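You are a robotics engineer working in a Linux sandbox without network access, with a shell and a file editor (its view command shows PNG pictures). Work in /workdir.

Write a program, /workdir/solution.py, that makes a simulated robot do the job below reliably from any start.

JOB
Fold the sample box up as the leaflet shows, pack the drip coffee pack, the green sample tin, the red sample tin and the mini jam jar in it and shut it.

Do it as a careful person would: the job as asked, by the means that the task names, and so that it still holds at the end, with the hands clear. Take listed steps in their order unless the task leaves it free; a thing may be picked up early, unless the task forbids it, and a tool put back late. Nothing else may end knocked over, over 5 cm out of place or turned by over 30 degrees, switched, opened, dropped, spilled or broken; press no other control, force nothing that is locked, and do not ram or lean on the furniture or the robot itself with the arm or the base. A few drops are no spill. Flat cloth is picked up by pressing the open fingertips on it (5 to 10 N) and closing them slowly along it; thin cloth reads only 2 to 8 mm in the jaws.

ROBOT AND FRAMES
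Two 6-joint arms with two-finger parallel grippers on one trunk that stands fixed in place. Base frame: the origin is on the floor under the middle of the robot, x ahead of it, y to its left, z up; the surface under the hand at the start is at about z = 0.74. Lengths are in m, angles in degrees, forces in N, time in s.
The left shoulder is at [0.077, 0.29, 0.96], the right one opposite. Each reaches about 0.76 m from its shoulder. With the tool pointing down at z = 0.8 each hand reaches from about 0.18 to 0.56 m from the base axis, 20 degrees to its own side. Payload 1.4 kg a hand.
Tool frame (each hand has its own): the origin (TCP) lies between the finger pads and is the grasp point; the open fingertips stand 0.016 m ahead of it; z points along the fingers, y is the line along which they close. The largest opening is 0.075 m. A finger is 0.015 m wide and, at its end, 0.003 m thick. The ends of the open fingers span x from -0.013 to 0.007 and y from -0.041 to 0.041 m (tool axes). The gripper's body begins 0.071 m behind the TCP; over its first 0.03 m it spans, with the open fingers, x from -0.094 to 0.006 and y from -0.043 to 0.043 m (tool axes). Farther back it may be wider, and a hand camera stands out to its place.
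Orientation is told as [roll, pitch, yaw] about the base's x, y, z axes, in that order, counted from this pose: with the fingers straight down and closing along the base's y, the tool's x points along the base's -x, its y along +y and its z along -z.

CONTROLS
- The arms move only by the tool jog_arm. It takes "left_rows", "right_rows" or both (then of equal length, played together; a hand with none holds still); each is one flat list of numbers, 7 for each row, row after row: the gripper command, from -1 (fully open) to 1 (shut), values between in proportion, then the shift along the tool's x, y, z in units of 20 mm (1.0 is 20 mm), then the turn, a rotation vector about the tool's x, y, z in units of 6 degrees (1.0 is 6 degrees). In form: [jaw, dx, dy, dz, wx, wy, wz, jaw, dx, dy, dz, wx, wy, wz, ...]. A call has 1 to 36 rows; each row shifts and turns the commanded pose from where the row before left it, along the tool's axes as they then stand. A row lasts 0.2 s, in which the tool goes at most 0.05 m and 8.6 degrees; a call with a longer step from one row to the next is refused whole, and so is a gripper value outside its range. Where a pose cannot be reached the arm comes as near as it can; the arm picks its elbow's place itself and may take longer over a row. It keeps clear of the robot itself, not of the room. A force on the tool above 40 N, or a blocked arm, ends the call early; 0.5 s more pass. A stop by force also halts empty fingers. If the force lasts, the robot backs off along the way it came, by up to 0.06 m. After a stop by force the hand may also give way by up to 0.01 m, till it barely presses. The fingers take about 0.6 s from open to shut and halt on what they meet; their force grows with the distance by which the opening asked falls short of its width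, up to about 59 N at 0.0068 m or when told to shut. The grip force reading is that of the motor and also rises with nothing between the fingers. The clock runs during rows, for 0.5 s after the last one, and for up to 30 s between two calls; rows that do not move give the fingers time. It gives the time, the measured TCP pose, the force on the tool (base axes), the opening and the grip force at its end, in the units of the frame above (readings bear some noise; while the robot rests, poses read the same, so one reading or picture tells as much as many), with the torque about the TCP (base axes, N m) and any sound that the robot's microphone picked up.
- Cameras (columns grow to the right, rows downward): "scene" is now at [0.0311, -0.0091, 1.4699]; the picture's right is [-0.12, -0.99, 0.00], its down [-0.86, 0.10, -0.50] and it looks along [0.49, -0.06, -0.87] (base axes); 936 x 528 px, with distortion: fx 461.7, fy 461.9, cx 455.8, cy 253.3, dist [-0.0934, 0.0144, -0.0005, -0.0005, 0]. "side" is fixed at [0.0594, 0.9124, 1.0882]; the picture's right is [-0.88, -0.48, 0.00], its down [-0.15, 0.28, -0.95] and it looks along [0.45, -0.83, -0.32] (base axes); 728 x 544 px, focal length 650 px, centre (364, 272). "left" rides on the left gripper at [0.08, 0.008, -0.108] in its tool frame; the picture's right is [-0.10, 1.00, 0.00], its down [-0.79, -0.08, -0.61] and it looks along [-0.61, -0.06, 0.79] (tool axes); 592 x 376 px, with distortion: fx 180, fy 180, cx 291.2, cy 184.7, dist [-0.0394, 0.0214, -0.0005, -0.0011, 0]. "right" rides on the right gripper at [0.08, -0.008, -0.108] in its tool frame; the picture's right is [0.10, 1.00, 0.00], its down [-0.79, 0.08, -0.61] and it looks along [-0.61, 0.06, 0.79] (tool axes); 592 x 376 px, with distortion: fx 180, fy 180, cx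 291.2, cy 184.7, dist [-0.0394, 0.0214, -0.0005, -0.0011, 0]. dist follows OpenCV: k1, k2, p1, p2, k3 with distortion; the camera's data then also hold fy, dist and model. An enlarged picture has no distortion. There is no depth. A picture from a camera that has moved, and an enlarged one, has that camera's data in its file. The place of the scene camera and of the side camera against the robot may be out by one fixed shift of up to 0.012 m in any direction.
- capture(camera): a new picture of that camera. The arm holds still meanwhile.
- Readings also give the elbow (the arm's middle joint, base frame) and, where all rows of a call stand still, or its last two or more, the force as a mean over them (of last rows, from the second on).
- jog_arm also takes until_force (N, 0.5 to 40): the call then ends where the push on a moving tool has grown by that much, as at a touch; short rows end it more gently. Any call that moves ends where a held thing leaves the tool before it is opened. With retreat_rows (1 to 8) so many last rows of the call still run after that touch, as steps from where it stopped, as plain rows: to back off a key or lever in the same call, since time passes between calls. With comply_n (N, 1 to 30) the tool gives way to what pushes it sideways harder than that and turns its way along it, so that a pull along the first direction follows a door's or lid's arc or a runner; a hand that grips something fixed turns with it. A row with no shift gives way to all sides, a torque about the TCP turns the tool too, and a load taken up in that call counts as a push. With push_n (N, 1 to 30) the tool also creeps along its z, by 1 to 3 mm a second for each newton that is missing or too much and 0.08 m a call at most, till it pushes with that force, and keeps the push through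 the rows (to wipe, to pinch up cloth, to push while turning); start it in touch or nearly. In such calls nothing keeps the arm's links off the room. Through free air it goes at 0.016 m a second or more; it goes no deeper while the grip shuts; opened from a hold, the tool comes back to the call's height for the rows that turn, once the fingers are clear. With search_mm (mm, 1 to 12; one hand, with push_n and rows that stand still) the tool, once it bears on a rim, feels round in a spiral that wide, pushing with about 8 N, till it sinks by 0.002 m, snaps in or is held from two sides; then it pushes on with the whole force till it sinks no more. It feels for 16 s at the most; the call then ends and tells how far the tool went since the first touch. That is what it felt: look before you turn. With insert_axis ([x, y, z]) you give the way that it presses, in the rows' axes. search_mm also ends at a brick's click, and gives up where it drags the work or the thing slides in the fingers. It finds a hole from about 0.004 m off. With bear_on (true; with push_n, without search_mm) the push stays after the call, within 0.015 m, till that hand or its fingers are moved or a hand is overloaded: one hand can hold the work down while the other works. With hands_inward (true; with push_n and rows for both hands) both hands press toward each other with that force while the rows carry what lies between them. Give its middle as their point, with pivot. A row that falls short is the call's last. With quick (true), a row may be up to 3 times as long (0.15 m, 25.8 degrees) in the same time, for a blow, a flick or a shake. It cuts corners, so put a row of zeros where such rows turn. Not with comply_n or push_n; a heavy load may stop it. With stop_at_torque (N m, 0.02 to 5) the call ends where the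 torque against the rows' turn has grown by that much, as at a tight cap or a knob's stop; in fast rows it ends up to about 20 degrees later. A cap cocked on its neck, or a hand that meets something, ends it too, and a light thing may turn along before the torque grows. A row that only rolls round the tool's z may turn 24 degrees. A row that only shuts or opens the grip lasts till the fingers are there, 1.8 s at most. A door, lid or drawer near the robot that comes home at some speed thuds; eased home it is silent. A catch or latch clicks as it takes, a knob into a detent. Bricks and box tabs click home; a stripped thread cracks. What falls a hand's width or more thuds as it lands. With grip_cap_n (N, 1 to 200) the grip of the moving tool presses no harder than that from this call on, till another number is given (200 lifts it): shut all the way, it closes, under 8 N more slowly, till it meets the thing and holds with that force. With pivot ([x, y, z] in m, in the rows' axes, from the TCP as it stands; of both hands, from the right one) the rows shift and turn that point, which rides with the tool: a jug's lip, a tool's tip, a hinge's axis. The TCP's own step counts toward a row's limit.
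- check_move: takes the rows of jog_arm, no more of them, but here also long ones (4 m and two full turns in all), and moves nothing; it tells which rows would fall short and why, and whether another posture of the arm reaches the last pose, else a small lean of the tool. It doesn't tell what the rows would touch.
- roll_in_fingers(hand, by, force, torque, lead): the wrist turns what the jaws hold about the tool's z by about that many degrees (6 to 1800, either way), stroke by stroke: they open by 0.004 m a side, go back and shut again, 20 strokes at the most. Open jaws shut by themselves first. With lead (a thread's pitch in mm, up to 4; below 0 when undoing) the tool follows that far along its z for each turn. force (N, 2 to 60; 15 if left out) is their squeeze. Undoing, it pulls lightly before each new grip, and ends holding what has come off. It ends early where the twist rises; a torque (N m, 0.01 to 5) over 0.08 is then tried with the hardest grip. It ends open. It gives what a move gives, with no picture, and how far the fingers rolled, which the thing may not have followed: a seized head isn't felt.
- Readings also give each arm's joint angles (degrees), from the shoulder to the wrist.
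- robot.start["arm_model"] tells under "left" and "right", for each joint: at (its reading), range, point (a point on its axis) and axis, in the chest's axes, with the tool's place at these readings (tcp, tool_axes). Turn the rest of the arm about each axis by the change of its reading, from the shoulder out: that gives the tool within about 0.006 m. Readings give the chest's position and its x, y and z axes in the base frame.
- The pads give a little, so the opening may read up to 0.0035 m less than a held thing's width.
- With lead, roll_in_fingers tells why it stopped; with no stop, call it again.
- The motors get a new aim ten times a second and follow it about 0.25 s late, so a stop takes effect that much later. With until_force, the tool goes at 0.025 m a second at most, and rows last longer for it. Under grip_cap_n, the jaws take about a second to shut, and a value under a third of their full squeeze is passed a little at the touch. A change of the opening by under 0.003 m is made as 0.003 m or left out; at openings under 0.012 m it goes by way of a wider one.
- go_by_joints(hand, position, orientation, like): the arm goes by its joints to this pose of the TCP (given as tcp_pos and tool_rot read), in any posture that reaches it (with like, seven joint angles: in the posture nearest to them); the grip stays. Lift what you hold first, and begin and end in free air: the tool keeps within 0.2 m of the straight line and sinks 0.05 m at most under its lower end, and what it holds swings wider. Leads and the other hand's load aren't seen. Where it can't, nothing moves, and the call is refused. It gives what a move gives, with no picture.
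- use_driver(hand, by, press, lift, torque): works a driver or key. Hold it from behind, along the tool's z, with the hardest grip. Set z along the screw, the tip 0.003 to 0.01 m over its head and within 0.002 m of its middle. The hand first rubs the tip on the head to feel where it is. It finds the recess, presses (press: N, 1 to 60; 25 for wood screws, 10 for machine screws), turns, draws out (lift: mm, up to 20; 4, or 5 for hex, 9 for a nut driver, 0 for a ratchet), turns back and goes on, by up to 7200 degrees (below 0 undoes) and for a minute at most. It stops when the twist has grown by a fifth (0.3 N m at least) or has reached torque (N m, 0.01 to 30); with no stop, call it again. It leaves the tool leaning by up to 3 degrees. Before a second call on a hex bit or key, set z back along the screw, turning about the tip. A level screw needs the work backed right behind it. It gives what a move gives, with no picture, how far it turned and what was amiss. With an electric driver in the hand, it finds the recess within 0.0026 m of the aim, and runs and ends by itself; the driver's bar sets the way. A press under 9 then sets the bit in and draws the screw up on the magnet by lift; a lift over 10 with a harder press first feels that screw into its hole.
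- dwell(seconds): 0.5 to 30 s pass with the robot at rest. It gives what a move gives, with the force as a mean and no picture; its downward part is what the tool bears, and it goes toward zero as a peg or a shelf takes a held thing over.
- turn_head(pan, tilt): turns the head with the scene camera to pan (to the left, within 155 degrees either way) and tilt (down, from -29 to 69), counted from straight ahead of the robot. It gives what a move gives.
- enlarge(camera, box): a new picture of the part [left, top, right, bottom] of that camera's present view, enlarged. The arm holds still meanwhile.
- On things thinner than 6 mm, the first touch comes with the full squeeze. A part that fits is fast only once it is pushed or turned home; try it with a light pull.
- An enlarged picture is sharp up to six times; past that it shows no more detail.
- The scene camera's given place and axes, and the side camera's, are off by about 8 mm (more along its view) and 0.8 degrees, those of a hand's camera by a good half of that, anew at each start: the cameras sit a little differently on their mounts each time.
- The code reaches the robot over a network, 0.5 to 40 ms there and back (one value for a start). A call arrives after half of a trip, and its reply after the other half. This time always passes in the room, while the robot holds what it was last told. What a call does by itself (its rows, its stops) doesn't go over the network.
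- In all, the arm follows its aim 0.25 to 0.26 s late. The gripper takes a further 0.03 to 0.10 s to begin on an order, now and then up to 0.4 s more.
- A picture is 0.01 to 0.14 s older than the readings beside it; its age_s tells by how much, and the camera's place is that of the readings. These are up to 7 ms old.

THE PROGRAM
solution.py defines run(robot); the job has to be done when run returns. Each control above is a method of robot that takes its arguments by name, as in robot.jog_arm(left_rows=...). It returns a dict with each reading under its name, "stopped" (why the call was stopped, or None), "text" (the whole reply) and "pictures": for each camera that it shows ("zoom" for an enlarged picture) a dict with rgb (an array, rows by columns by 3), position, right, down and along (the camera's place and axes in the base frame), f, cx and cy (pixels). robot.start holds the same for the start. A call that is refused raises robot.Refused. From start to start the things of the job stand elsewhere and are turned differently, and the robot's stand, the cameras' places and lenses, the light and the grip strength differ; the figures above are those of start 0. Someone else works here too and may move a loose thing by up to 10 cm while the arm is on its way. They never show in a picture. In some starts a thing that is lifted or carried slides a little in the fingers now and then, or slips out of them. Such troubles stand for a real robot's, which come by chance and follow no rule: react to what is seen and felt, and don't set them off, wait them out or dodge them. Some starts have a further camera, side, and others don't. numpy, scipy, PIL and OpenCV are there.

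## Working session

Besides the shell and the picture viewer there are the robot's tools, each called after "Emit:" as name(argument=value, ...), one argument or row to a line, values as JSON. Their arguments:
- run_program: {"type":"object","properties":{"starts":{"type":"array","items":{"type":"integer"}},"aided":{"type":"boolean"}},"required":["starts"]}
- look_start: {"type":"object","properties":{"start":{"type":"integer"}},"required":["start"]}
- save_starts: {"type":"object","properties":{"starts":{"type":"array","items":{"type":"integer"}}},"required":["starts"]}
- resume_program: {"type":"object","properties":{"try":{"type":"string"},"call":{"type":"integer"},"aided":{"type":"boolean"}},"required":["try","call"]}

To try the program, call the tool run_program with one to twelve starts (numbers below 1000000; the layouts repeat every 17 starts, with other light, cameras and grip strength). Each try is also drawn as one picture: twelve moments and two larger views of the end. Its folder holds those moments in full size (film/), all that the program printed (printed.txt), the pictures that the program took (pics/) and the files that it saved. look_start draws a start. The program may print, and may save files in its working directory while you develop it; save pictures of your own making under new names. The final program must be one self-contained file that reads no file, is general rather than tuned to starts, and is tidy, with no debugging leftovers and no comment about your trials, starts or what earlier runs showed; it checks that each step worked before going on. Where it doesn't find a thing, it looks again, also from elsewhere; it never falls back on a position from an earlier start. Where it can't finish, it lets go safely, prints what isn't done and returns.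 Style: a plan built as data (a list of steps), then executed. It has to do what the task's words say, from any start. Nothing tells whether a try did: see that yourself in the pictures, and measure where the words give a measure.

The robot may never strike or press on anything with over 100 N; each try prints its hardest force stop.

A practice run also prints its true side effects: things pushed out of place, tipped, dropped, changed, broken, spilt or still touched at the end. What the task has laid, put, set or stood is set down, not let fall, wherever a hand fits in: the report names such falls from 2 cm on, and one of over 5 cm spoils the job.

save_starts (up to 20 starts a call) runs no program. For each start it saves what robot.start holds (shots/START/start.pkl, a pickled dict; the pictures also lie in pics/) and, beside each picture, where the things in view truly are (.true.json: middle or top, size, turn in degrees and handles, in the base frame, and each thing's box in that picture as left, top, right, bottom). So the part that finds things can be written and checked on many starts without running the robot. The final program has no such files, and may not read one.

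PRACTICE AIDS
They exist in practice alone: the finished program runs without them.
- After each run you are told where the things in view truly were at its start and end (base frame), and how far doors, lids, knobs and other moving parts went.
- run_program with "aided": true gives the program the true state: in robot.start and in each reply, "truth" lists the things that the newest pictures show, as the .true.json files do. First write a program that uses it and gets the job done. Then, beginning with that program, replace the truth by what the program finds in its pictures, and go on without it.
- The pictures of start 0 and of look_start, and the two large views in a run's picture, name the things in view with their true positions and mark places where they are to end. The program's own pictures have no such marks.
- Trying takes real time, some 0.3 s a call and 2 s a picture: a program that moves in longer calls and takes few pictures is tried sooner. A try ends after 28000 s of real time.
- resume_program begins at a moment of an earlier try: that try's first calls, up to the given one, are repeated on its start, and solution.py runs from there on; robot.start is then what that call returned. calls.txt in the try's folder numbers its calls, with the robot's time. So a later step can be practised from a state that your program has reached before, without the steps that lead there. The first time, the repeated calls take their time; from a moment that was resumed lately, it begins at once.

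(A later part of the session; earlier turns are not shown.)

```bash
cd /workdir; ls; wc -l src/*.py dev/*.py; cat src/g_front.py
```

```text
__pycache__
dev
log.txt
m.png
m0.png
m1.png
m2.png
pics
runs
shots
solution.py
src
start0
   240 src/a_model.py
   249 src/b_sight.py
   124 src/b_things.py
   334 src/c_hand.py
   118 src/d_job.py
   264 src/e_move.py
   151 src/f_fold.py
   134 src/g_front.py
    19 src/z_plan.py
    45 dev/dry.py
    35 dev/fitarm.py
    18 dev/fitk.py
    16 dev/geom0.py
    10 dev/k.py
    15 dev/kin.py
   100 dev/lib0.py
   143 dev/lib1.py
    40 dev/mock.py
    12 dev/mont.py
   181 dev/ops1.py
    68 dev/pnp.py
    15 dev/rect.py
     9 dev/sub.py
   119 dev/tail.py
    25 dev/top.py
    57 dev/vt.py
  2541 total


# ---------------------------------------------------------------------- the front wall

class FrontWall:
    """Aims for the right hand on the front wall, which stands at `wall` degrees with the
    inner wall bent from it by `bend`; `reach` is measured along the inner wall."""

    def __init__(self, box):
        self.plane = Plane(box, "front wall", -0.03)

    @staticmethod
    def spot(wall, bend, reach, gap=0.003):
        """A place on the inner wall's outer face."""
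        top = wall + np.clip(bend - 18, bend / 2, 90)
        return 0.0504 * ray(wall) + 0.0066 * ray(top) + reach * ray(wall + bend) - gap * ray(wall + bend + 90)

    def pinching(self, wall, bend, pull=0, moment=0, width=0.003, squeeze=OPEN, **more):
        """The inner wall lies between the fingers; they pull the front wall up and bend the wall top."""
        plane, way = self.plane, ray(wall + 90)
        force = pull * ray(wall + bend / 2 + 90) - moment / 0.05 * way
        return Aim(plane.at(*self.spot(wall, bend, 0.025, HALF)), plane.axes(wall + bend - 90, -15), width, plane.outer,
                   plane.way(*force), moment * np.cross(plane.out, Z), squeeze, **more)

    def propping(self, wall, tilt, push, width, gap=0.004):
        """The outer finger pushes the front wall."""
        plane = self.plane
        return Aim(plane.at(*0.04 * ray(wall) - gap * ray(wall + 90)), plane.axes(-tilt, -10), width, plane.outer,
                   plane.way(*push * ray(wall + 90)))

    def rolling(self, wall, bend, reach, tilt, push, prop):
        """The inner finger pushes the inner wall while the outer one props the front wall."""
        plane, inner, normal = self.plane, self.spot(wall, bend, reach, 0.002), ray(wall + 90)
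        width = (inner @ normal + 0.002) / -(ray(-tilt) @ normal)
        support = plane.way(*prop * normal)
        return Aim(plane.at(*inner), plane.axes(-tilt, -12), width, -plane.outer,
                   plane.way(*push * ray(wall + bend + 90)) + support, np.cross(plane.way(*width * ray(-tilt)), support))

    def astride(self, height, width, tilt=2, press=0, **more):
        """The fingers stand on both sides of the double wall."""
        plane = self.plane
        return Aim(plane.at(0.003, height), plane.axes(-tilt, -15), width, plane.outer, -press * Z, **more)


def look_at_front_wall(job):
    job.watch(job.right, lambda box: FrontWall(box).pinching(0, 42, width=0.05, squeeze=0).but(tip=box.at(-0.03, -0.215, 0.06)),
              {"front wall": (0, 95), "wall top": (4, 100)})
    return job.box.angle["front wall"], job.box.angle["wall top"] + job.box.angle["inner wall"]


def crease_front_wall(job):
    """Pull the front wall up by the inner wall, till it stays high enough for a finger to get at it."""
    hand = job.right
    for _ in range(5):
        wall, bend = look_at_front_wall(job)
        if wall > 24:
            return wall
        front = FrontWall(job.box)
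        u, z = front.spot(wall, bend, 0.047, HALF) - 0.024 * ray(max(42, wall + bend))
        under = front.pinching(0, 42, width=0.05, squeeze=0).but(tip=front.plane.at(u, max(z, 0.003)))
        hand.insist(under.but(tip=under.tip + front.plane.way(0.04, 0.002)))
        hand.settle(0.003)
        hand.insist(under, step=0.012)
        hand.trim = np.zeros(6)
        hand.insist(front.pinching(wall + 3, 39, 1, 0, 0.02, 0, rows=3), front.pinching(wall + 3, 39, 1, rows=3), rest=5, grip=20)
        offset = hand.follow([front.pinching(0, bend, 0, 0.2) for bend in (65, 90, 112)], tolerance=0.006, tries=2)
        job.link.wait(3)
        hand.follow([front.pinching(*row) for row in ((12, 75, 2), (35, 55, 3), (60, 38, 3))], offset, 0.006, tries=2)
        job.link.wait(3)
        free = front.pinching(33, 52, 0, 0, 0.025, 0, rows=3)
        hand.insist(front.pinching(33, 52), free, free.raised(0.04), rest=0)
    raise Trouble("the front wall does not come up")


def raise_front_wall(job, wall):
    """Push the front wall up against the ears while the inner wall is still open."""
    hand, front = job.right, FrontWall(job.box)
    near = front.propping(wall, np.interp(wall, (30, 75), (52, 68)), 0, 0, 0.014)
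    hand.insist(near.but(tip=near.tip - 0.07 * near.axes[:, 2], rows=6), near)
    hand.settle(0.003)
    hand.trim = np.zeros(6)
    props = [(50, 58, 2, 0), (65, 64, 4, 0), (77, 70, 5, 0), (78, 73, 5, 0.055)]
    return hand.follow([front.propping(*row) for row in props if row[0] > min(wall, 70)], NONE, 0.003, 0.02, tries=2, grip=200)


def roll_inner_wall(job, offset):
    """Roll the inner wall over the ears; tells whether it went down behind them.

    The front wall has to lean out meanwhile, or it would wedge the side walls apart."""
    hand, front = job.right, FrontWall(job.box)
    rolls = [(77, 60, 0.042, 58, 0.7, 3.5), (77, 76, 0.042, 48, 2, 2.5), (77, 90, 0.042, 38, 3, 2), (77, 103, 0.042, 30, 4, 2)]
    for _ in range(3):
        rolls += [(78, 114, 0.04, 22, 7, 2), (83, 122, 0.036, 12, 10, 2)]
        offset = hand.follow([front.rolling(*row) for row in rolls], offset, 0.004, 0.02, tries=2)
        if front.plane.of(hand.tip(-front.plane.outer))[1] < 0.044:
            hand.follow([front.astride(0.022, 0.036, 4, 10)], NONE, 0.005, 0.008, tries=2)
            u, z = front.plane.of(hand.tip(front.plane.outer))
            return u < 0.013 and z < 0.035
        rolls = [(66, 110, 0.04, 30, 5, 0)]
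    return False


def latch_front_wall(job):
    """Pinch the inner wall upright and stroke it down till its tabs click; tells whether they did."""
    hand, front, heard = job.right, FrontWall(job.box), job.link.clicks
    for tilt, grip in ((-2, 20), (-4, 25), (3, 25), (-8, 30), (0, 35), (-2, 20)):
        hand.follow([front.astride(0.012, 0.03, tilt, 6, rows=2)], NONE, 0.005, 0.008, tries=2)
        hand.insist(front.astride(0.012, 0.01, tilt, squeeze=OPEN, rows=4), rest=5, grip=grip)
        if hand.width < 0.0075:
            break
        if hand.width < 0.0135 and job.link.clicks < heard + 2:
            hand.insist(front.astride(0.012, 0.02, tilt, rows=2), front.astride(0.027, 0.02, tilt, rows=2))
            hand.insist(front.astride(0.027, 0.01, tilt, squeeze=OPEN, rows=4), rest=8, grip=5)
            hand.insist(front.astride(0.02, 0.01, tilt, 18, squeeze=OPEN, rows=4), rest=2)
        if job.link.clicks >= heard + 2:
            return True
    return False


def close_front_wall(job):
    hand = job.right
    for _ in range(4):
        hold_base(job)
        caught = roll_inner_wall(job, raise_front_wall(job, crease_front_wall(job)))
        release_base(job)
        latched = caught and latch_front_wall(job)
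        hand.insist(hand.here(), hand.here(width=hand.width + 0.02, rows=3), hand.here(width=0.04).raised(0.08))
        job.park(hand)
        job.box.angle.update({"front wall": 50, "wall top": 36, "inner wall": 15})
        if latched:
            job.box.angle.update({"front wall": 90, "wall top": 80, "inner wall": 100, "right wall": 89, "left wall": 89,
                                  "right front ear": 90, "left front ear": 90})
            return
    raise Trouble("the front wall's tabs do not click home")
```

```bash
cd /workdir; cat src/a_model.py src/c_hand.py
```

```text
"""Fold the sample box as its leaflet shows, pack the four samples and shut it.

The box is an articulated model that is fitted to the pictures before and after each
step.  The soft arms are first calibrated against the flat blank; they then press by
being commanded beyond the work, as far as the joints' stiffness asks for.

Box frame: origin in the middle of the base, x from the left to the right side wall,
y from the front wall to the lid.  Lengths are in m and angles in degrees unless noted.
"""
from dataclasses import dataclass, field, replace
from functools import partial

import cv2
import numpy as np
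from scipy.ndimage import map_coordinates
from scipy.optimize import least_squares
from scipy.spatial.transform import Rotation

X, Y, Z = np.eye(3)
NONE = np.zeros(3)
HANDS = ("left", "right")
TABLE = 0.74        # height of the table top
HALF = 0.0015       # half the card's thickness
TIP = 0.016         # from the TCP to the fingertips
OPEN = 0.075        # widest opening of the jaws


class Trouble(Exception):
    """A step cannot go on as planned."""


# --------------------------------------------------------------------------- geometry

def turn(axis, degrees):
    """Rotation matrix about a unit axis."""
    return cv2.Rodrigues(np.radians(degrees) * np.asarray(axis, float))[0]


def twist(vector):
    """Rotation matrix of a rotation vector in radians."""
    return cv2.Rodrigues(np.asarray(vector, float))[0]


def between(first, second):
    """Rotation vector (radians, axes of `first`) from one orientation to another."""
    return Rotation.from_matrix(first.T @ second).as_rotvec()


def tool(roll=0, pitch=0, yaw=0):
    """Tool axes for the robot's roll, pitch and yaw."""
    return turn(Z, yaw) @ turn(Y, pitch) @ turn(X, roll) @ np.diag([-1.0, 1, -1])


def angles_of(axes):
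    return Rotation.from_matrix(axes @ np.diag([-1.0, 1, -1])).as_euler("xyz", degrees=True)


def cos(degrees):
    return np.cos(np.radians(degrees))


def sin(degrees):
    return np.sin(np.radians(degrees))


def ray(degrees):
    return np.array([cos(degrees), sin(degrees)])


def unit(vectors):
    return vectors / (np.linalg.norm(vectors, axis=-1, keepdims=True) + 1e-12)


def dot(a, b):
    return (a * b).sum(-1)


# ---------------------------------------------------------------------------- the box

class Panel:
    """A convex piece of the flat blank, hinged to its parent (given in mm)."""

    def __init__(self, parent, hinge, outward, outline):
        self.parent = parent
        self.hinge = np.r_[hinge, 0] / 1000
        self.outward = np.r_[outward, 0.0]
        self.axis = np.cross(self.outward, Z)
        self.outline = np.c_[outline, np.zeros(len(outline))] / 1000
        self.middle = self.outline.mean(0)
        self.sides = np.roll(self.outline, -1, 0) - self.outline
        normals = unit(np.cross(self.sides, Z))
        self.normals = normals * np.sign(dot(normals, self.outline - self.middle))[:, None]
        self.limits = dot(self.normals, self.outline)

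    def holds(self, points):
        """Which points of the flat blank lie on this panel."""
        return (points @ self.normals.T <= self.limits).all(-1)


def blank():
    """The panels of the blank, parents first."""
    def across(parent, near, far, width, end=None):
        end = end or width
        return Panel(parent, (0, near), (0, np.sign(near)),
                     [(-width, near), (width, near), (end, far), (-end, far)])

    panels = {"base": Panel(None, (0, 0), (0, 1), [(-86.5, -79), (86.5, -79), (86.5, 79), (-86.5, 79)]),
              "front wall": across("base", -79, -129.4, 88),
              "wall top": across("front wall", -129.4, -136, 84.4),
              "inner wall": across("wall top", -136, -183.3, 84.4, 81.1),
              "back wall": across("base", 79, 129.5, 88),
              "lid": across("back wall", 129.5, 277.8, 82.6),
              "flap": across("lid", 277.8, 319.5, 77, 65.5)}
    wall = np.array([(86.5, -76), (137, -76), (137, 76), (86.5, 76)])
    ear = np.array([(90, 76), (135.1, 76), (135.1, 114.2), (125.3, 134.3), (90, 134.3)])
    wing = np.array([(81.5, 136.3), (90.2, 138), (99, 143), (106.4, 151.9), (115.1, 165),
                     (124.2, 181.7), (124.2, 254.6), (81.5, 271)])
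    for side, s in (("right", 1), ("left", -1)):
        panels[side + " wall"] = Panel("base", (86.5 * s, 0), (s, 0), wall * (s, 1))
        panels[side + " wing"] = Panel("lid", (81.5 * s, 205), (s, 0), wing * (s, 1))
        for end, e in (("back", 1), ("front", -1)):
            panels[f"{side} {end} ear"] = Panel(side + " wall", (112 * s, 76 * e), (0, e), ear * (s, e))
    return panels


PANELS = blank()
NAMES = list(PANELS)


def carried_by(name):
    """The panel and all that hang from it."""
    return [name] + [n for child, p in PANELS.items() if p.parent == name for n in carried_by(child)]


def length_of(name):
    """How far a panel, with all that hang from it, reaches out from its crease."""
    panel = PANELS[name]
    return max(((PANELS[n].outline - panel.hinge) @ panel.outward).max() for n in carried_by(name))


def rim_points(step=0.005):
    """Points along every panel's outline: panel index, place, outward normal."""
    index, places, normals = [], [], []
    for i, panel in enumerate(PANELS.values()):
        for corner, side, normal in zip(panel.outline, panel.sides, panel.normals):
            length = np.linalg.norm(side)
            for s in np.linspace(0.004, length - 0.004, int(length / step)) * (length > 0.009):
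                index.append(i)
                places.append(corner + side * s / length)
                normals.append(normal)
    return np.array(index), np.array(places), np.array(normals)


def face_points(step=0.01):
    """Points spread over every panel's face: panel index, place."""
    grid = np.stack(np.meshgrid(np.arange(-0.135, 0.14, step), np.arange(-0.185, 0.32, step), [0.0]), -1)
    grid = grid.reshape(-1, 3)
    inner = [grid[(grid @ p.normals.T < p.limits - 0.004).all(1)] for p in PANELS.values()]
    return np.repeat(np.arange(len(inner)), [len(g) for g in inner]), np.vstack(inner)


RIM = rim_points()
FACES = face_points()


class Box:
    """Where the box lies and how far each crease is folded."""

    def __init__(self, place, yaw, angle=None):
        self.centre = np.r_[place[:2], TABLE + HALF]
        self.yaw = yaw
        self.angle = dict(angle or dict.fromkeys(NAMES, 0.0))

    def copy(self):
        return Box(self.centre, self.yaw, self.angle)

    @property
    def axes(self):
        return turn(Z, self.yaw)

    def near(self, other, distance, degrees):
        return np.linalg.norm(self.centre - other.centre) < distance and abs(self.yaw - other.yaw) < degrees

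    def at(self, x, y, z=0.0):
        return self.centre + self.axes @ [x, y, z]

    def of(self, points):
        return (points - self.centre) @ self.axes

    def frames(self):
        """Rotation and shift of each panel, from the flat blank to the base frame."""
        found = {"base": (self.axes, self.centre)}
        for name in NAMES[1:]:
            panel = PANELS[name]
            axes, shift = found[panel.parent]
            fold = turn(panel.axis, self.angle[name])
            found[name] = axes @ fold, shift + axes @ (panel.hinge - fold @ panel.hinge)
        return np.array([f[0] for f in found.values()]), np.array([f[1] for f in found.values()])

    def outlines(self):
        return [p.outline @ axes.T + shift for p, axes, shift in zip(PANELS.values(), *self.frames())]


def first_hit(frames, eye, points, skip):
    """For the rays from `eye` through `points`: how far behind each point the nearest
    panel other than `skip` lies (inf for none), and that panel's index."""
    rays = points - eye
    far = np.linalg.norm(rays, axis=1)
    depth = np.full((len(NAMES), len(points)), np.inf)
    for i, (panel, axes, shift) in enumerate(zip(PANELS.values(), *frames)):
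        start, way = (eye - shift) @ axes, rays @ axes
        share = -start[2] / np.where(np.abs(way[:, 2]) < 1e-9, 1e-9, way[:, 2])
        hit = (share > 0) & (skip != i) & panel.holds(start + share[:, None] * way)
        depth[i, hit] = (share[hit] - 1) * far[hit]
    return depth.min(0), depth.argmin(0)



class Plane:
    """The upright plane across a crease: u runs outward from the crease, z upward."""

    def __init__(self, box, name, along=0.0):
        panel = PANELS[name]
        self.origin = box.at(*(panel.hinge + along * np.abs(panel.axis)))
        self.out = box.axes @ panel.outward
        self.outer = int(panel.outward.sum())     # the finger on the outer side

    def way(self, u, z):
        return u * self.out + z * Z

    def at(self, u, z):
        return self.origin + self.way(u, z)

    def of(self, point):
        return np.array([self.out, Z]) @ (point - self.origin)

    def axes(self, roll, lean=0):
        """Tool axes for closing in the plane; roll lifts the outer finger, lean tips the hand sideways."""
        across = self.outer * self.out
        return turn(np.cross(self.out, Z), roll) @ np.c_[np.cross(Z, across), across, -Z] @ turn(Y, lean)

# --------------------------------------------------------------------------- the arms

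JOINTS = [0, 1, 3, 4, 5, 6]                             # the third reading is a dummy
STIFFNESS = np.array([80, 80, 80, 10, 10, 10.0])        # of the joint servos, N m / rad
FLEX = np.array([0.03, 0.03, 0.03, 0.55, 0.55, 0.55])   # unseen by the encoders, degrees / N m
MASSES = np.array([1.47, 0.98, 0.47, 0.4, 0.75])        # links and gripper, kg
SPARE = np.array([2, 2, 18, 2, 2, 2])                   # of each joint's range, degrees
DECK = (0.185, 0.865)                                   # the hands stay ahead of or above the robot's deck
BULK = np.array([(0.08, 0, -0.108)] + [(x, y, -0.071) for x in (0.006, -0.094) for y in (-0.043, 0.043)])


@dataclass
class Aim:
    """Where a fingertip is to be and what it is to exert there.

    `finger` is -1 or 1 for the finger on that side of the tool's y, 0 for between them.
    `squeeze` asks the jaws for that much less than `width`."""
    tip: np.ndarray
    axes: np.ndarray
    width: float = OPEN
    finger: int = 0
    force: np.ndarray = field(default_factory=NONE.copy)
    torque: np.ndarray = field(default_factory=NONE.copy)
    squeeze: float = 0.0
    rows: int = 1

    @property
    def tcp(self):
        return self.tip - self.axes @ [0, self.finger * self.width / 2, TIP]

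    @property
    def jaw(self):
        return float(np.clip(1 - 2 * (self.width - self.squeeze) / OPEN, -1, 1))

    def but(self, **changes):
        return replace(self, **changes)

    def raised(self, height):
        """The same pose higher up, and exerting nothing."""
        return Aim(self.tip + height * Z, self.axes, self.width, self.finger, squeeze=self.squeeze)


class Arm:
    """Kinematics of one arm, with the errors that calibration finds."""

    def __init__(self, start, name):
        model = start["arm_model"][name]
        self.home, self.range = np.array(model["at"])[JOINTS], np.array(model["range"])[JOINTS]
        self.points = np.array(model["point"])[JOINTS] + start["chest position"]
        self.spindles = unit(np.array(model["axis"])[JOINTS])
        self.tcp = np.array(model["tcp"]) + start["chest position"]
        self.tool = Rotation.from_matrix(np.array(model["tool_axes"]).T).as_matrix()
        self.offsets, self.shift = np.zeros(6), np.zeros(3)

    def forward(self, joints):
        """TCP, tool axes, and a point on and the direction of each joint's axis."""
        axes, shift, points, spindles = np.eye(3), np.zeros(3), [], []
        for point, spindle, angle in zip(self.points, self.spindles, joints - self.home):
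            points.append(axes @ point + shift)
            spindles.append(axes @ spindle)
            rotation = turn(spindle, angle)
            axes, shift = axes @ rotation, shift + axes @ (point - rotation @ point)
        return axes @ self.tcp + shift, axes @ self.tool, np.array(points), np.array(spindles)

    def inverse(self, tcp, axes, joints):
        """Joint angles near the given ones for a pose, and by how far they miss it."""
        for _ in range(60):
            place, now, points, spindles = self.forward(joints)
            error = np.r_[tcp - place, 0.2 * now @ between(now, axes)]
            if np.linalg.norm(error) < 5e-5:
                break
            jacobian = np.r_[np.cross(spindles, place - points).T, 0.2 * spindles.T]
            step = np.degrees(np.linalg.solve(jacobian.T @ jacobian + 2e-5 * np.eye(6), jacobian.T @ error))
            joints = np.clip(joints + step * min(1, 25 / np.abs(step).max()), *self.range.T)
        return joints, np.linalg.norm(error)

    def loads(self, joints, aim=None):
        """Torques on the joints from the arm's weight, and those that an aim's push needs."""
        tcp, axes, points, spindles = self.forward(joints)
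        centres = np.array([(points[1] + points[2]) / 2, (points[2] + points[3]) / 2, points[4], points[5],
                            tcp + axes @ [-0.03, 0, -0.09]])
        beyond = np.arange(5) >= np.arange(6)[:, None] - 1
        weight = -9.81 * (np.cross(spindles[:, None], centres - points[:, None])[..., 2] * beyond) @ MASSES
        if aim is None:
            return weight, np.zeros(6)
        contact = tcp + axes @ [0, aim.finger * aim.width / 2, TIP]
        return weight, np.cross(spindles, contact - points) @ aim.force + spindles @ aim.torque

    def command(self, aim, joints):
        """Joint command for an aim, the true joint angles there, and the miss."""
        joints, miss = self.inverse(aim.tcp - self.shift, aim.axes, joints)
        weight, push = self.loads(joints, aim)
        return joints - self.offsets - FLEX * (weight - push) + np.degrees(push / STIFFNESS), joints, miss

    def true_pose(self, joints, aim=None):
        weight, push = self.loads(joints, aim)
        tcp, axes, _, _ = self.forward(joints + self.offsets + FLEX * (weight - push))
        return tcp + self.shift, axes


class Hand:
    """Moves one arm by aims and takes its camera's pictures."""

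    def __init__(self, link, name):
        self.link, self.name = link, name
        self.arm = Arm(link.state, name)
        self.mount = np.zeros(6)
        self.table = None
        self.aim = None
        self.trim = np.zeros(6)
        self.target = self.reading
        self.adrift = True

    @property
    def reading(self):
        return np.array(self.link.state[self.name + "_tcp_pos"]), tool(*self.link.state[self.name + "_tool_rot"])

    @property
    def joints(self):
        return np.array(self.link.state[self.name + "_joint angles"])[JOINTS]

    @property
    def width(self):
        return min(self.link.state[self.name + "_opening"], OPEN)

    @property
    def axes(self):
        return self.arm.true_pose(self.joints, self.aim)[1]

    def tip(self, finger=0):
        tcp, axes = self.arm.true_pose(self.joints, self.aim)
        return tcp + axes @ [0, finger * self.width / 2, TIP]

    def here(self, **changes):
        """An aim at the present pose."""
        return Aim(self.tip(), self.axes, self.width).but(**changes)

    def solve(self, aim, joints=None):
        """Joint command and true joint angles for an aim, or None where it is out of reach."""
        for seed in (self.joints if joints is None else joints, np.array([0, 60, 60, 40, 90, 0.0])):
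            command, found, miss = self.arm.command(aim, seed)
            if miss < 0.003:
                return command, found
        return None

    def can(self, *aims):
        """Whether the arm has room for these aims, within its joints' range and clear of its deck."""
        for aim in aims:
            x, _, z = (aim.tcp + BULK @ aim.axes.T).T
            solved = None if ((x < DECK[0]) & (z < DECK[1])).any() else self.solve(aim)
            if solved is None or (np.abs(solved[0] - self.arm.range.mean(1)) > np.ptp(self.arm.range, axis=1) / 2 - SPARE).any():
                return False
        return True

    def drawn_in(self, aim):
        """An aim in free air, moved toward the shoulder if it lies too far out."""
        inward = unit((self.arm.points[0] - aim.tip) * [1, 1, 0])
        nearer = (aim.but(tip=aim.tip + pull * inward) for pull in np.arange(0, 0.1, 0.012))
        return next(filter(self.can, nearer), aim)

    def bearable(self, aim, limit=0.09):
        """The aim with no more force than a command within `limit` of it gives."""
        solved = self.solve(aim)
        lead = np.linalg.norm(self.arm.forward(solved[0])[0] - self.arm.forward(solved[1] - self.arm.offsets)[0]) if solved else 0
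        share = limit / max(lead, limit)
        return aim.but(force=share * aim.force, torque=share * aim.torque)

    def move(self, *aims, step=0.03, swing=7, rest=1, grip=None):
        """Go through the aims in straight lines; tells whether the arm ran to the end."""
        rows, joints, (tcp, axes) = [], self.joints, self.target
        for aim in aims:
            solved = self.solve(aim, joints)
            if solved is None:
                raise Trouble(f"the {self.name} hand cannot reach {aim.tip.round(3).tolist()}")
            joints = solved[1]
            goal, goal_axes, _, _ = self.arm.forward(solved[0] + self.trim)
            spin = between(axes, goal_axes)
            count = max(aim.rows, int(np.ceil(max(np.linalg.norm(goal - tcp) / step,
                                                  np.degrees(np.linalg.norm(spin)) / swing))))
            for _ in range(count):
                rows.append([aim.jaw, *(axes.T @ (goal - tcp) / count / 0.02), *(np.degrees(spin) / count / 6)])
                axes = axes @ twist(spin / count)
            tcp = goal
        rows += [[aims[-1].jaw] + [0] * 6] * rest
        self.aim, self.target = aims[-1], (tcp, axes)
        options = {} if grip is None else {"grip_cap_n": grip}
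        for first in range(0, len(rows), 36):
            flat = [float(value) for row in rows[first:first + 36] for value in row]
            reply = self.link.call("jog_arm", **{self.name + "_rows": flat}, **options)
            if reply["stopped"] or any("out of reach" in key for key in reply):
                self.aim, self.target, self.adrift = self.aim.raised(0), self.reading, True
                self.trim = np.zeros(6)
                return False
        return True

    def insist(self, *aims, **options):
        """Move, and after a stop go on to the last aim."""
        return self.move(*aims, **options) or self.move(aims[-1], **options)

    def swing_to(self, aim):
        """Go by the joints through free air; the grip stays."""
        solved = self.solve(aim)
        if solved is None:
            raise Trouble(f"the {self.name} hand cannot reach {aim.tip.round(3).tolist()}")
        tcp, axes, _, _ = self.arm.forward(solved[0])
        self.trim = np.zeros(6)
        try:
            reply = self.link.call("go_by_joints", hand=self.name, position=tcp.tolist(),
                                   orientation=angles_of(axes).tolist(), like=np.insert(solved[0], 2, 0).tolist())
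        except self.link.robot.Refused:
            self.insist(aim)
            return
        self.aim, self.adrift = aim, bool(reply["stopped"])
        self.target = self.reading if self.adrift else (tcp, axes)

    def rise(self, height):
        """Go straight up, if the fingertips are lower than this above the table."""
        self.trim = np.zeros(6)
        lack = TABLE + height - min(self.tip(-1)[2], self.tip(1)[2])
        for share in (1, 0.8, 0.6):
            aim = self.here(tip=self.tip() + share * lack * Z)
            if lack > 0.006 and self.solve(aim):
                self.insist(aim, rest=0)
                return

    def let_go(self, height=0.07):
        """Stop pressing and go straight up."""
        self.insist(self.aim.raised(0), self.aim.raised(0.03), self.drawn_in(self.aim.raised(height)), rest=0)

    def travel(self, aim, height=0.085):
        """Go to an aim in free air, over the box."""
        if np.linalg.norm((aim.tip - self.tip(aim.finger))[:2]) > 0.03 or \
                np.linalg.norm(between(self.axes, aim.axes)) > 0.5:
            self.rise(height)
            self.swing_to(self.drawn_in(aim.raised(max(0, TABLE + height - aim.tip[2]))))
        elif self.adrift:
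            self.swing_to(self.here())
        self.trim = np.zeros(6)
        self.insist(aim)

    def follow(self, aims, offset=NONE, tolerance=0.004, most=0.03, tries=3, grip=None):
        """Go through aims under load, carrying along an offset that makes up for the arm's lag."""
        for aim in aims:
            for _ in range(tries):
                self.insist(aim.but(tip=aim.tip + offset), rest=0, step=0.02, grip=grip)
                error = aim.tip - self.tip(aim.finger)
                offset = np.clip(offset + 0.85 * error, -most, most)
                if np.linalg.norm(error) < tolerance:
                    break
        return offset

    def settle(self, tolerance=0.002):
        """Trim the joint command until the arm stands at its aim in spite of friction."""
        for _ in range(3):
            if np.linalg.norm(self.arm.true_pose(self.joints, self.aim)[0] - self.aim.tcp) < tolerance:
                break
            self.trim = self.trim + 0.7 * (self.solve(self.aim)[0] - self.joints)
            self.move(self.aim.but(rows=1))

    def camera_pose(self, joints, mounted, aim=None):
        """True place and axes of the camera, from its nominal pose in the tool frame."""
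        tcp, axes = self.arm.true_pose(joints, aim)
        return tcp + axes @ (mounted[0] + self.mount[:3]), axes @ twist(self.mount[3:]) @ mounted[1]

    def parts(self, tcp, axes):
        """Corner points of the two fingers and of the body's front at a pose."""
        finger = np.array([(7, 0, 16), (-13, 0, 16), (7, 3, 16), (7, 16, -25), (7, 21, -52), (7, 0, -60),
                           (-60, 0, -35), (-80, 0, -70)]) / 1000 + self.width / 2 * Y
        body = np.array([(7, 42, -56), (10, 40, -82), (10, 30, -125)]) / 1000
        return [tcp + part @ axes.T for part in (finger, finger * [1, -1, 1], np.r_[body, body * [1, -1, 1]])]

    def solids(self):
        """Corner points of solids that cover the whole arm."""
        tcp, axes = self.arm.true_pose(self.joints, self.aim)
        _, _, joints, spindles = self.arm.forward(self.joints + self.arm.offsets)
        _, shoulder, elbow, pitch, yaw, _ = joints + self.arm.shift
        crook = elbow + 0.3 * turn(spindles[2], -60) @ (pitch - elbow)
        wrist, camera = tcp + np.array([(0, 0, -0.11), BULK[0]]) @ axes.T
        limbs = [(shoulder, elbow, 0.05), (elbow, crook, 0.05), (crook, pitch, 0.04), (pitch, yaw, 0.055),
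                 (yaw, wrist, 0.045), (wrist, camera, 0.022)]
        ball = unit(np.stack(np.meshgrid(*[(-1, 0, 1)] * 3), -1).reshape(-1, 3))
        rail = np.stack(np.meshgrid((-0.045, 0.02), (-0.066, 0.066), (-0.06, -0.1)), -1).reshape(-1, 3)
        return self.parts(tcp, axes) + [tcp + rail @ axes.T] + [np.r_[a + r * ball, b + r * ball] for a, b, r in limbs]

    def look(self, hidden=()):
        """A picture of the hand's camera, with the gripper and the `hidden` solids left out."""
        view = View(self.link.picture(self.name), self.table)
        tcp, axes = self.reading
        for part in self.parts(tcp, axes):
            view.hide(part)
        view.joints, view.mounted = self.joints, (axes.T @ (view.eye - tcp), axes.T @ view.axes)
        view.eye, view.axes = self.camera_pose(view.joints, view.mounted, self.aim)
        for part in hidden:
            view.hide(part)
        self.table = view.classify().table
        return view

    def calibrate(self, views):
        """Find the joint offsets, the base's shift and the camera's mount from fitted views."""
        spread = np.r_[[3.0] * 6, 0.015, 0.015, 0.005, [0.005] * 3, [0.01] * 3]

        def misfit(values):
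            self.arm.offsets, self.arm.shift, self.mount = np.split(values * spread, [6, 9])
            errors = []
            for view in views:
                eye, axes = self.camera_pose(view.joints, view.mounted)
                tip = view.mounted[1].T @ (TIP * Z - view.mounted[0])
                errors += [(view.eye + view.axes @ tip - eye - axes @ tip) / 0.001, between(axes, view.axes) / 0.005]
            return np.r_[np.ravel(errors), values]

        start = np.r_[self.arm.offsets, self.arm.shift, self.mount] / spread
        errors = misfit(least_squares(misfit, start, loss="soft_l1").x)[:-len(spread)]
        return 0.001 * np.linalg.norm(errors.reshape(-1, 2, 3)[:, 0], axis=1)


class Link:
    """The robot's newest readings, and the clicks that it has heard."""

    def __init__(self, robot):
        self.robot, self.state, self.clicks = robot, dict(robot.start), 0

    def call(self, control, **arguments):
        reply = getattr(self.robot, control)(**arguments)
        self.state.update(reply)
        self.clicks += sum(line.count("click") for line in reply["text"].split("\n") if line.startswith("heard"))
        return reply

    def picture(self, camera):
        return self.robot.capture(camera=camera)["pictures"][camera]

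    def wait(self, seconds):
        self.call("dwell", seconds=seconds)
```

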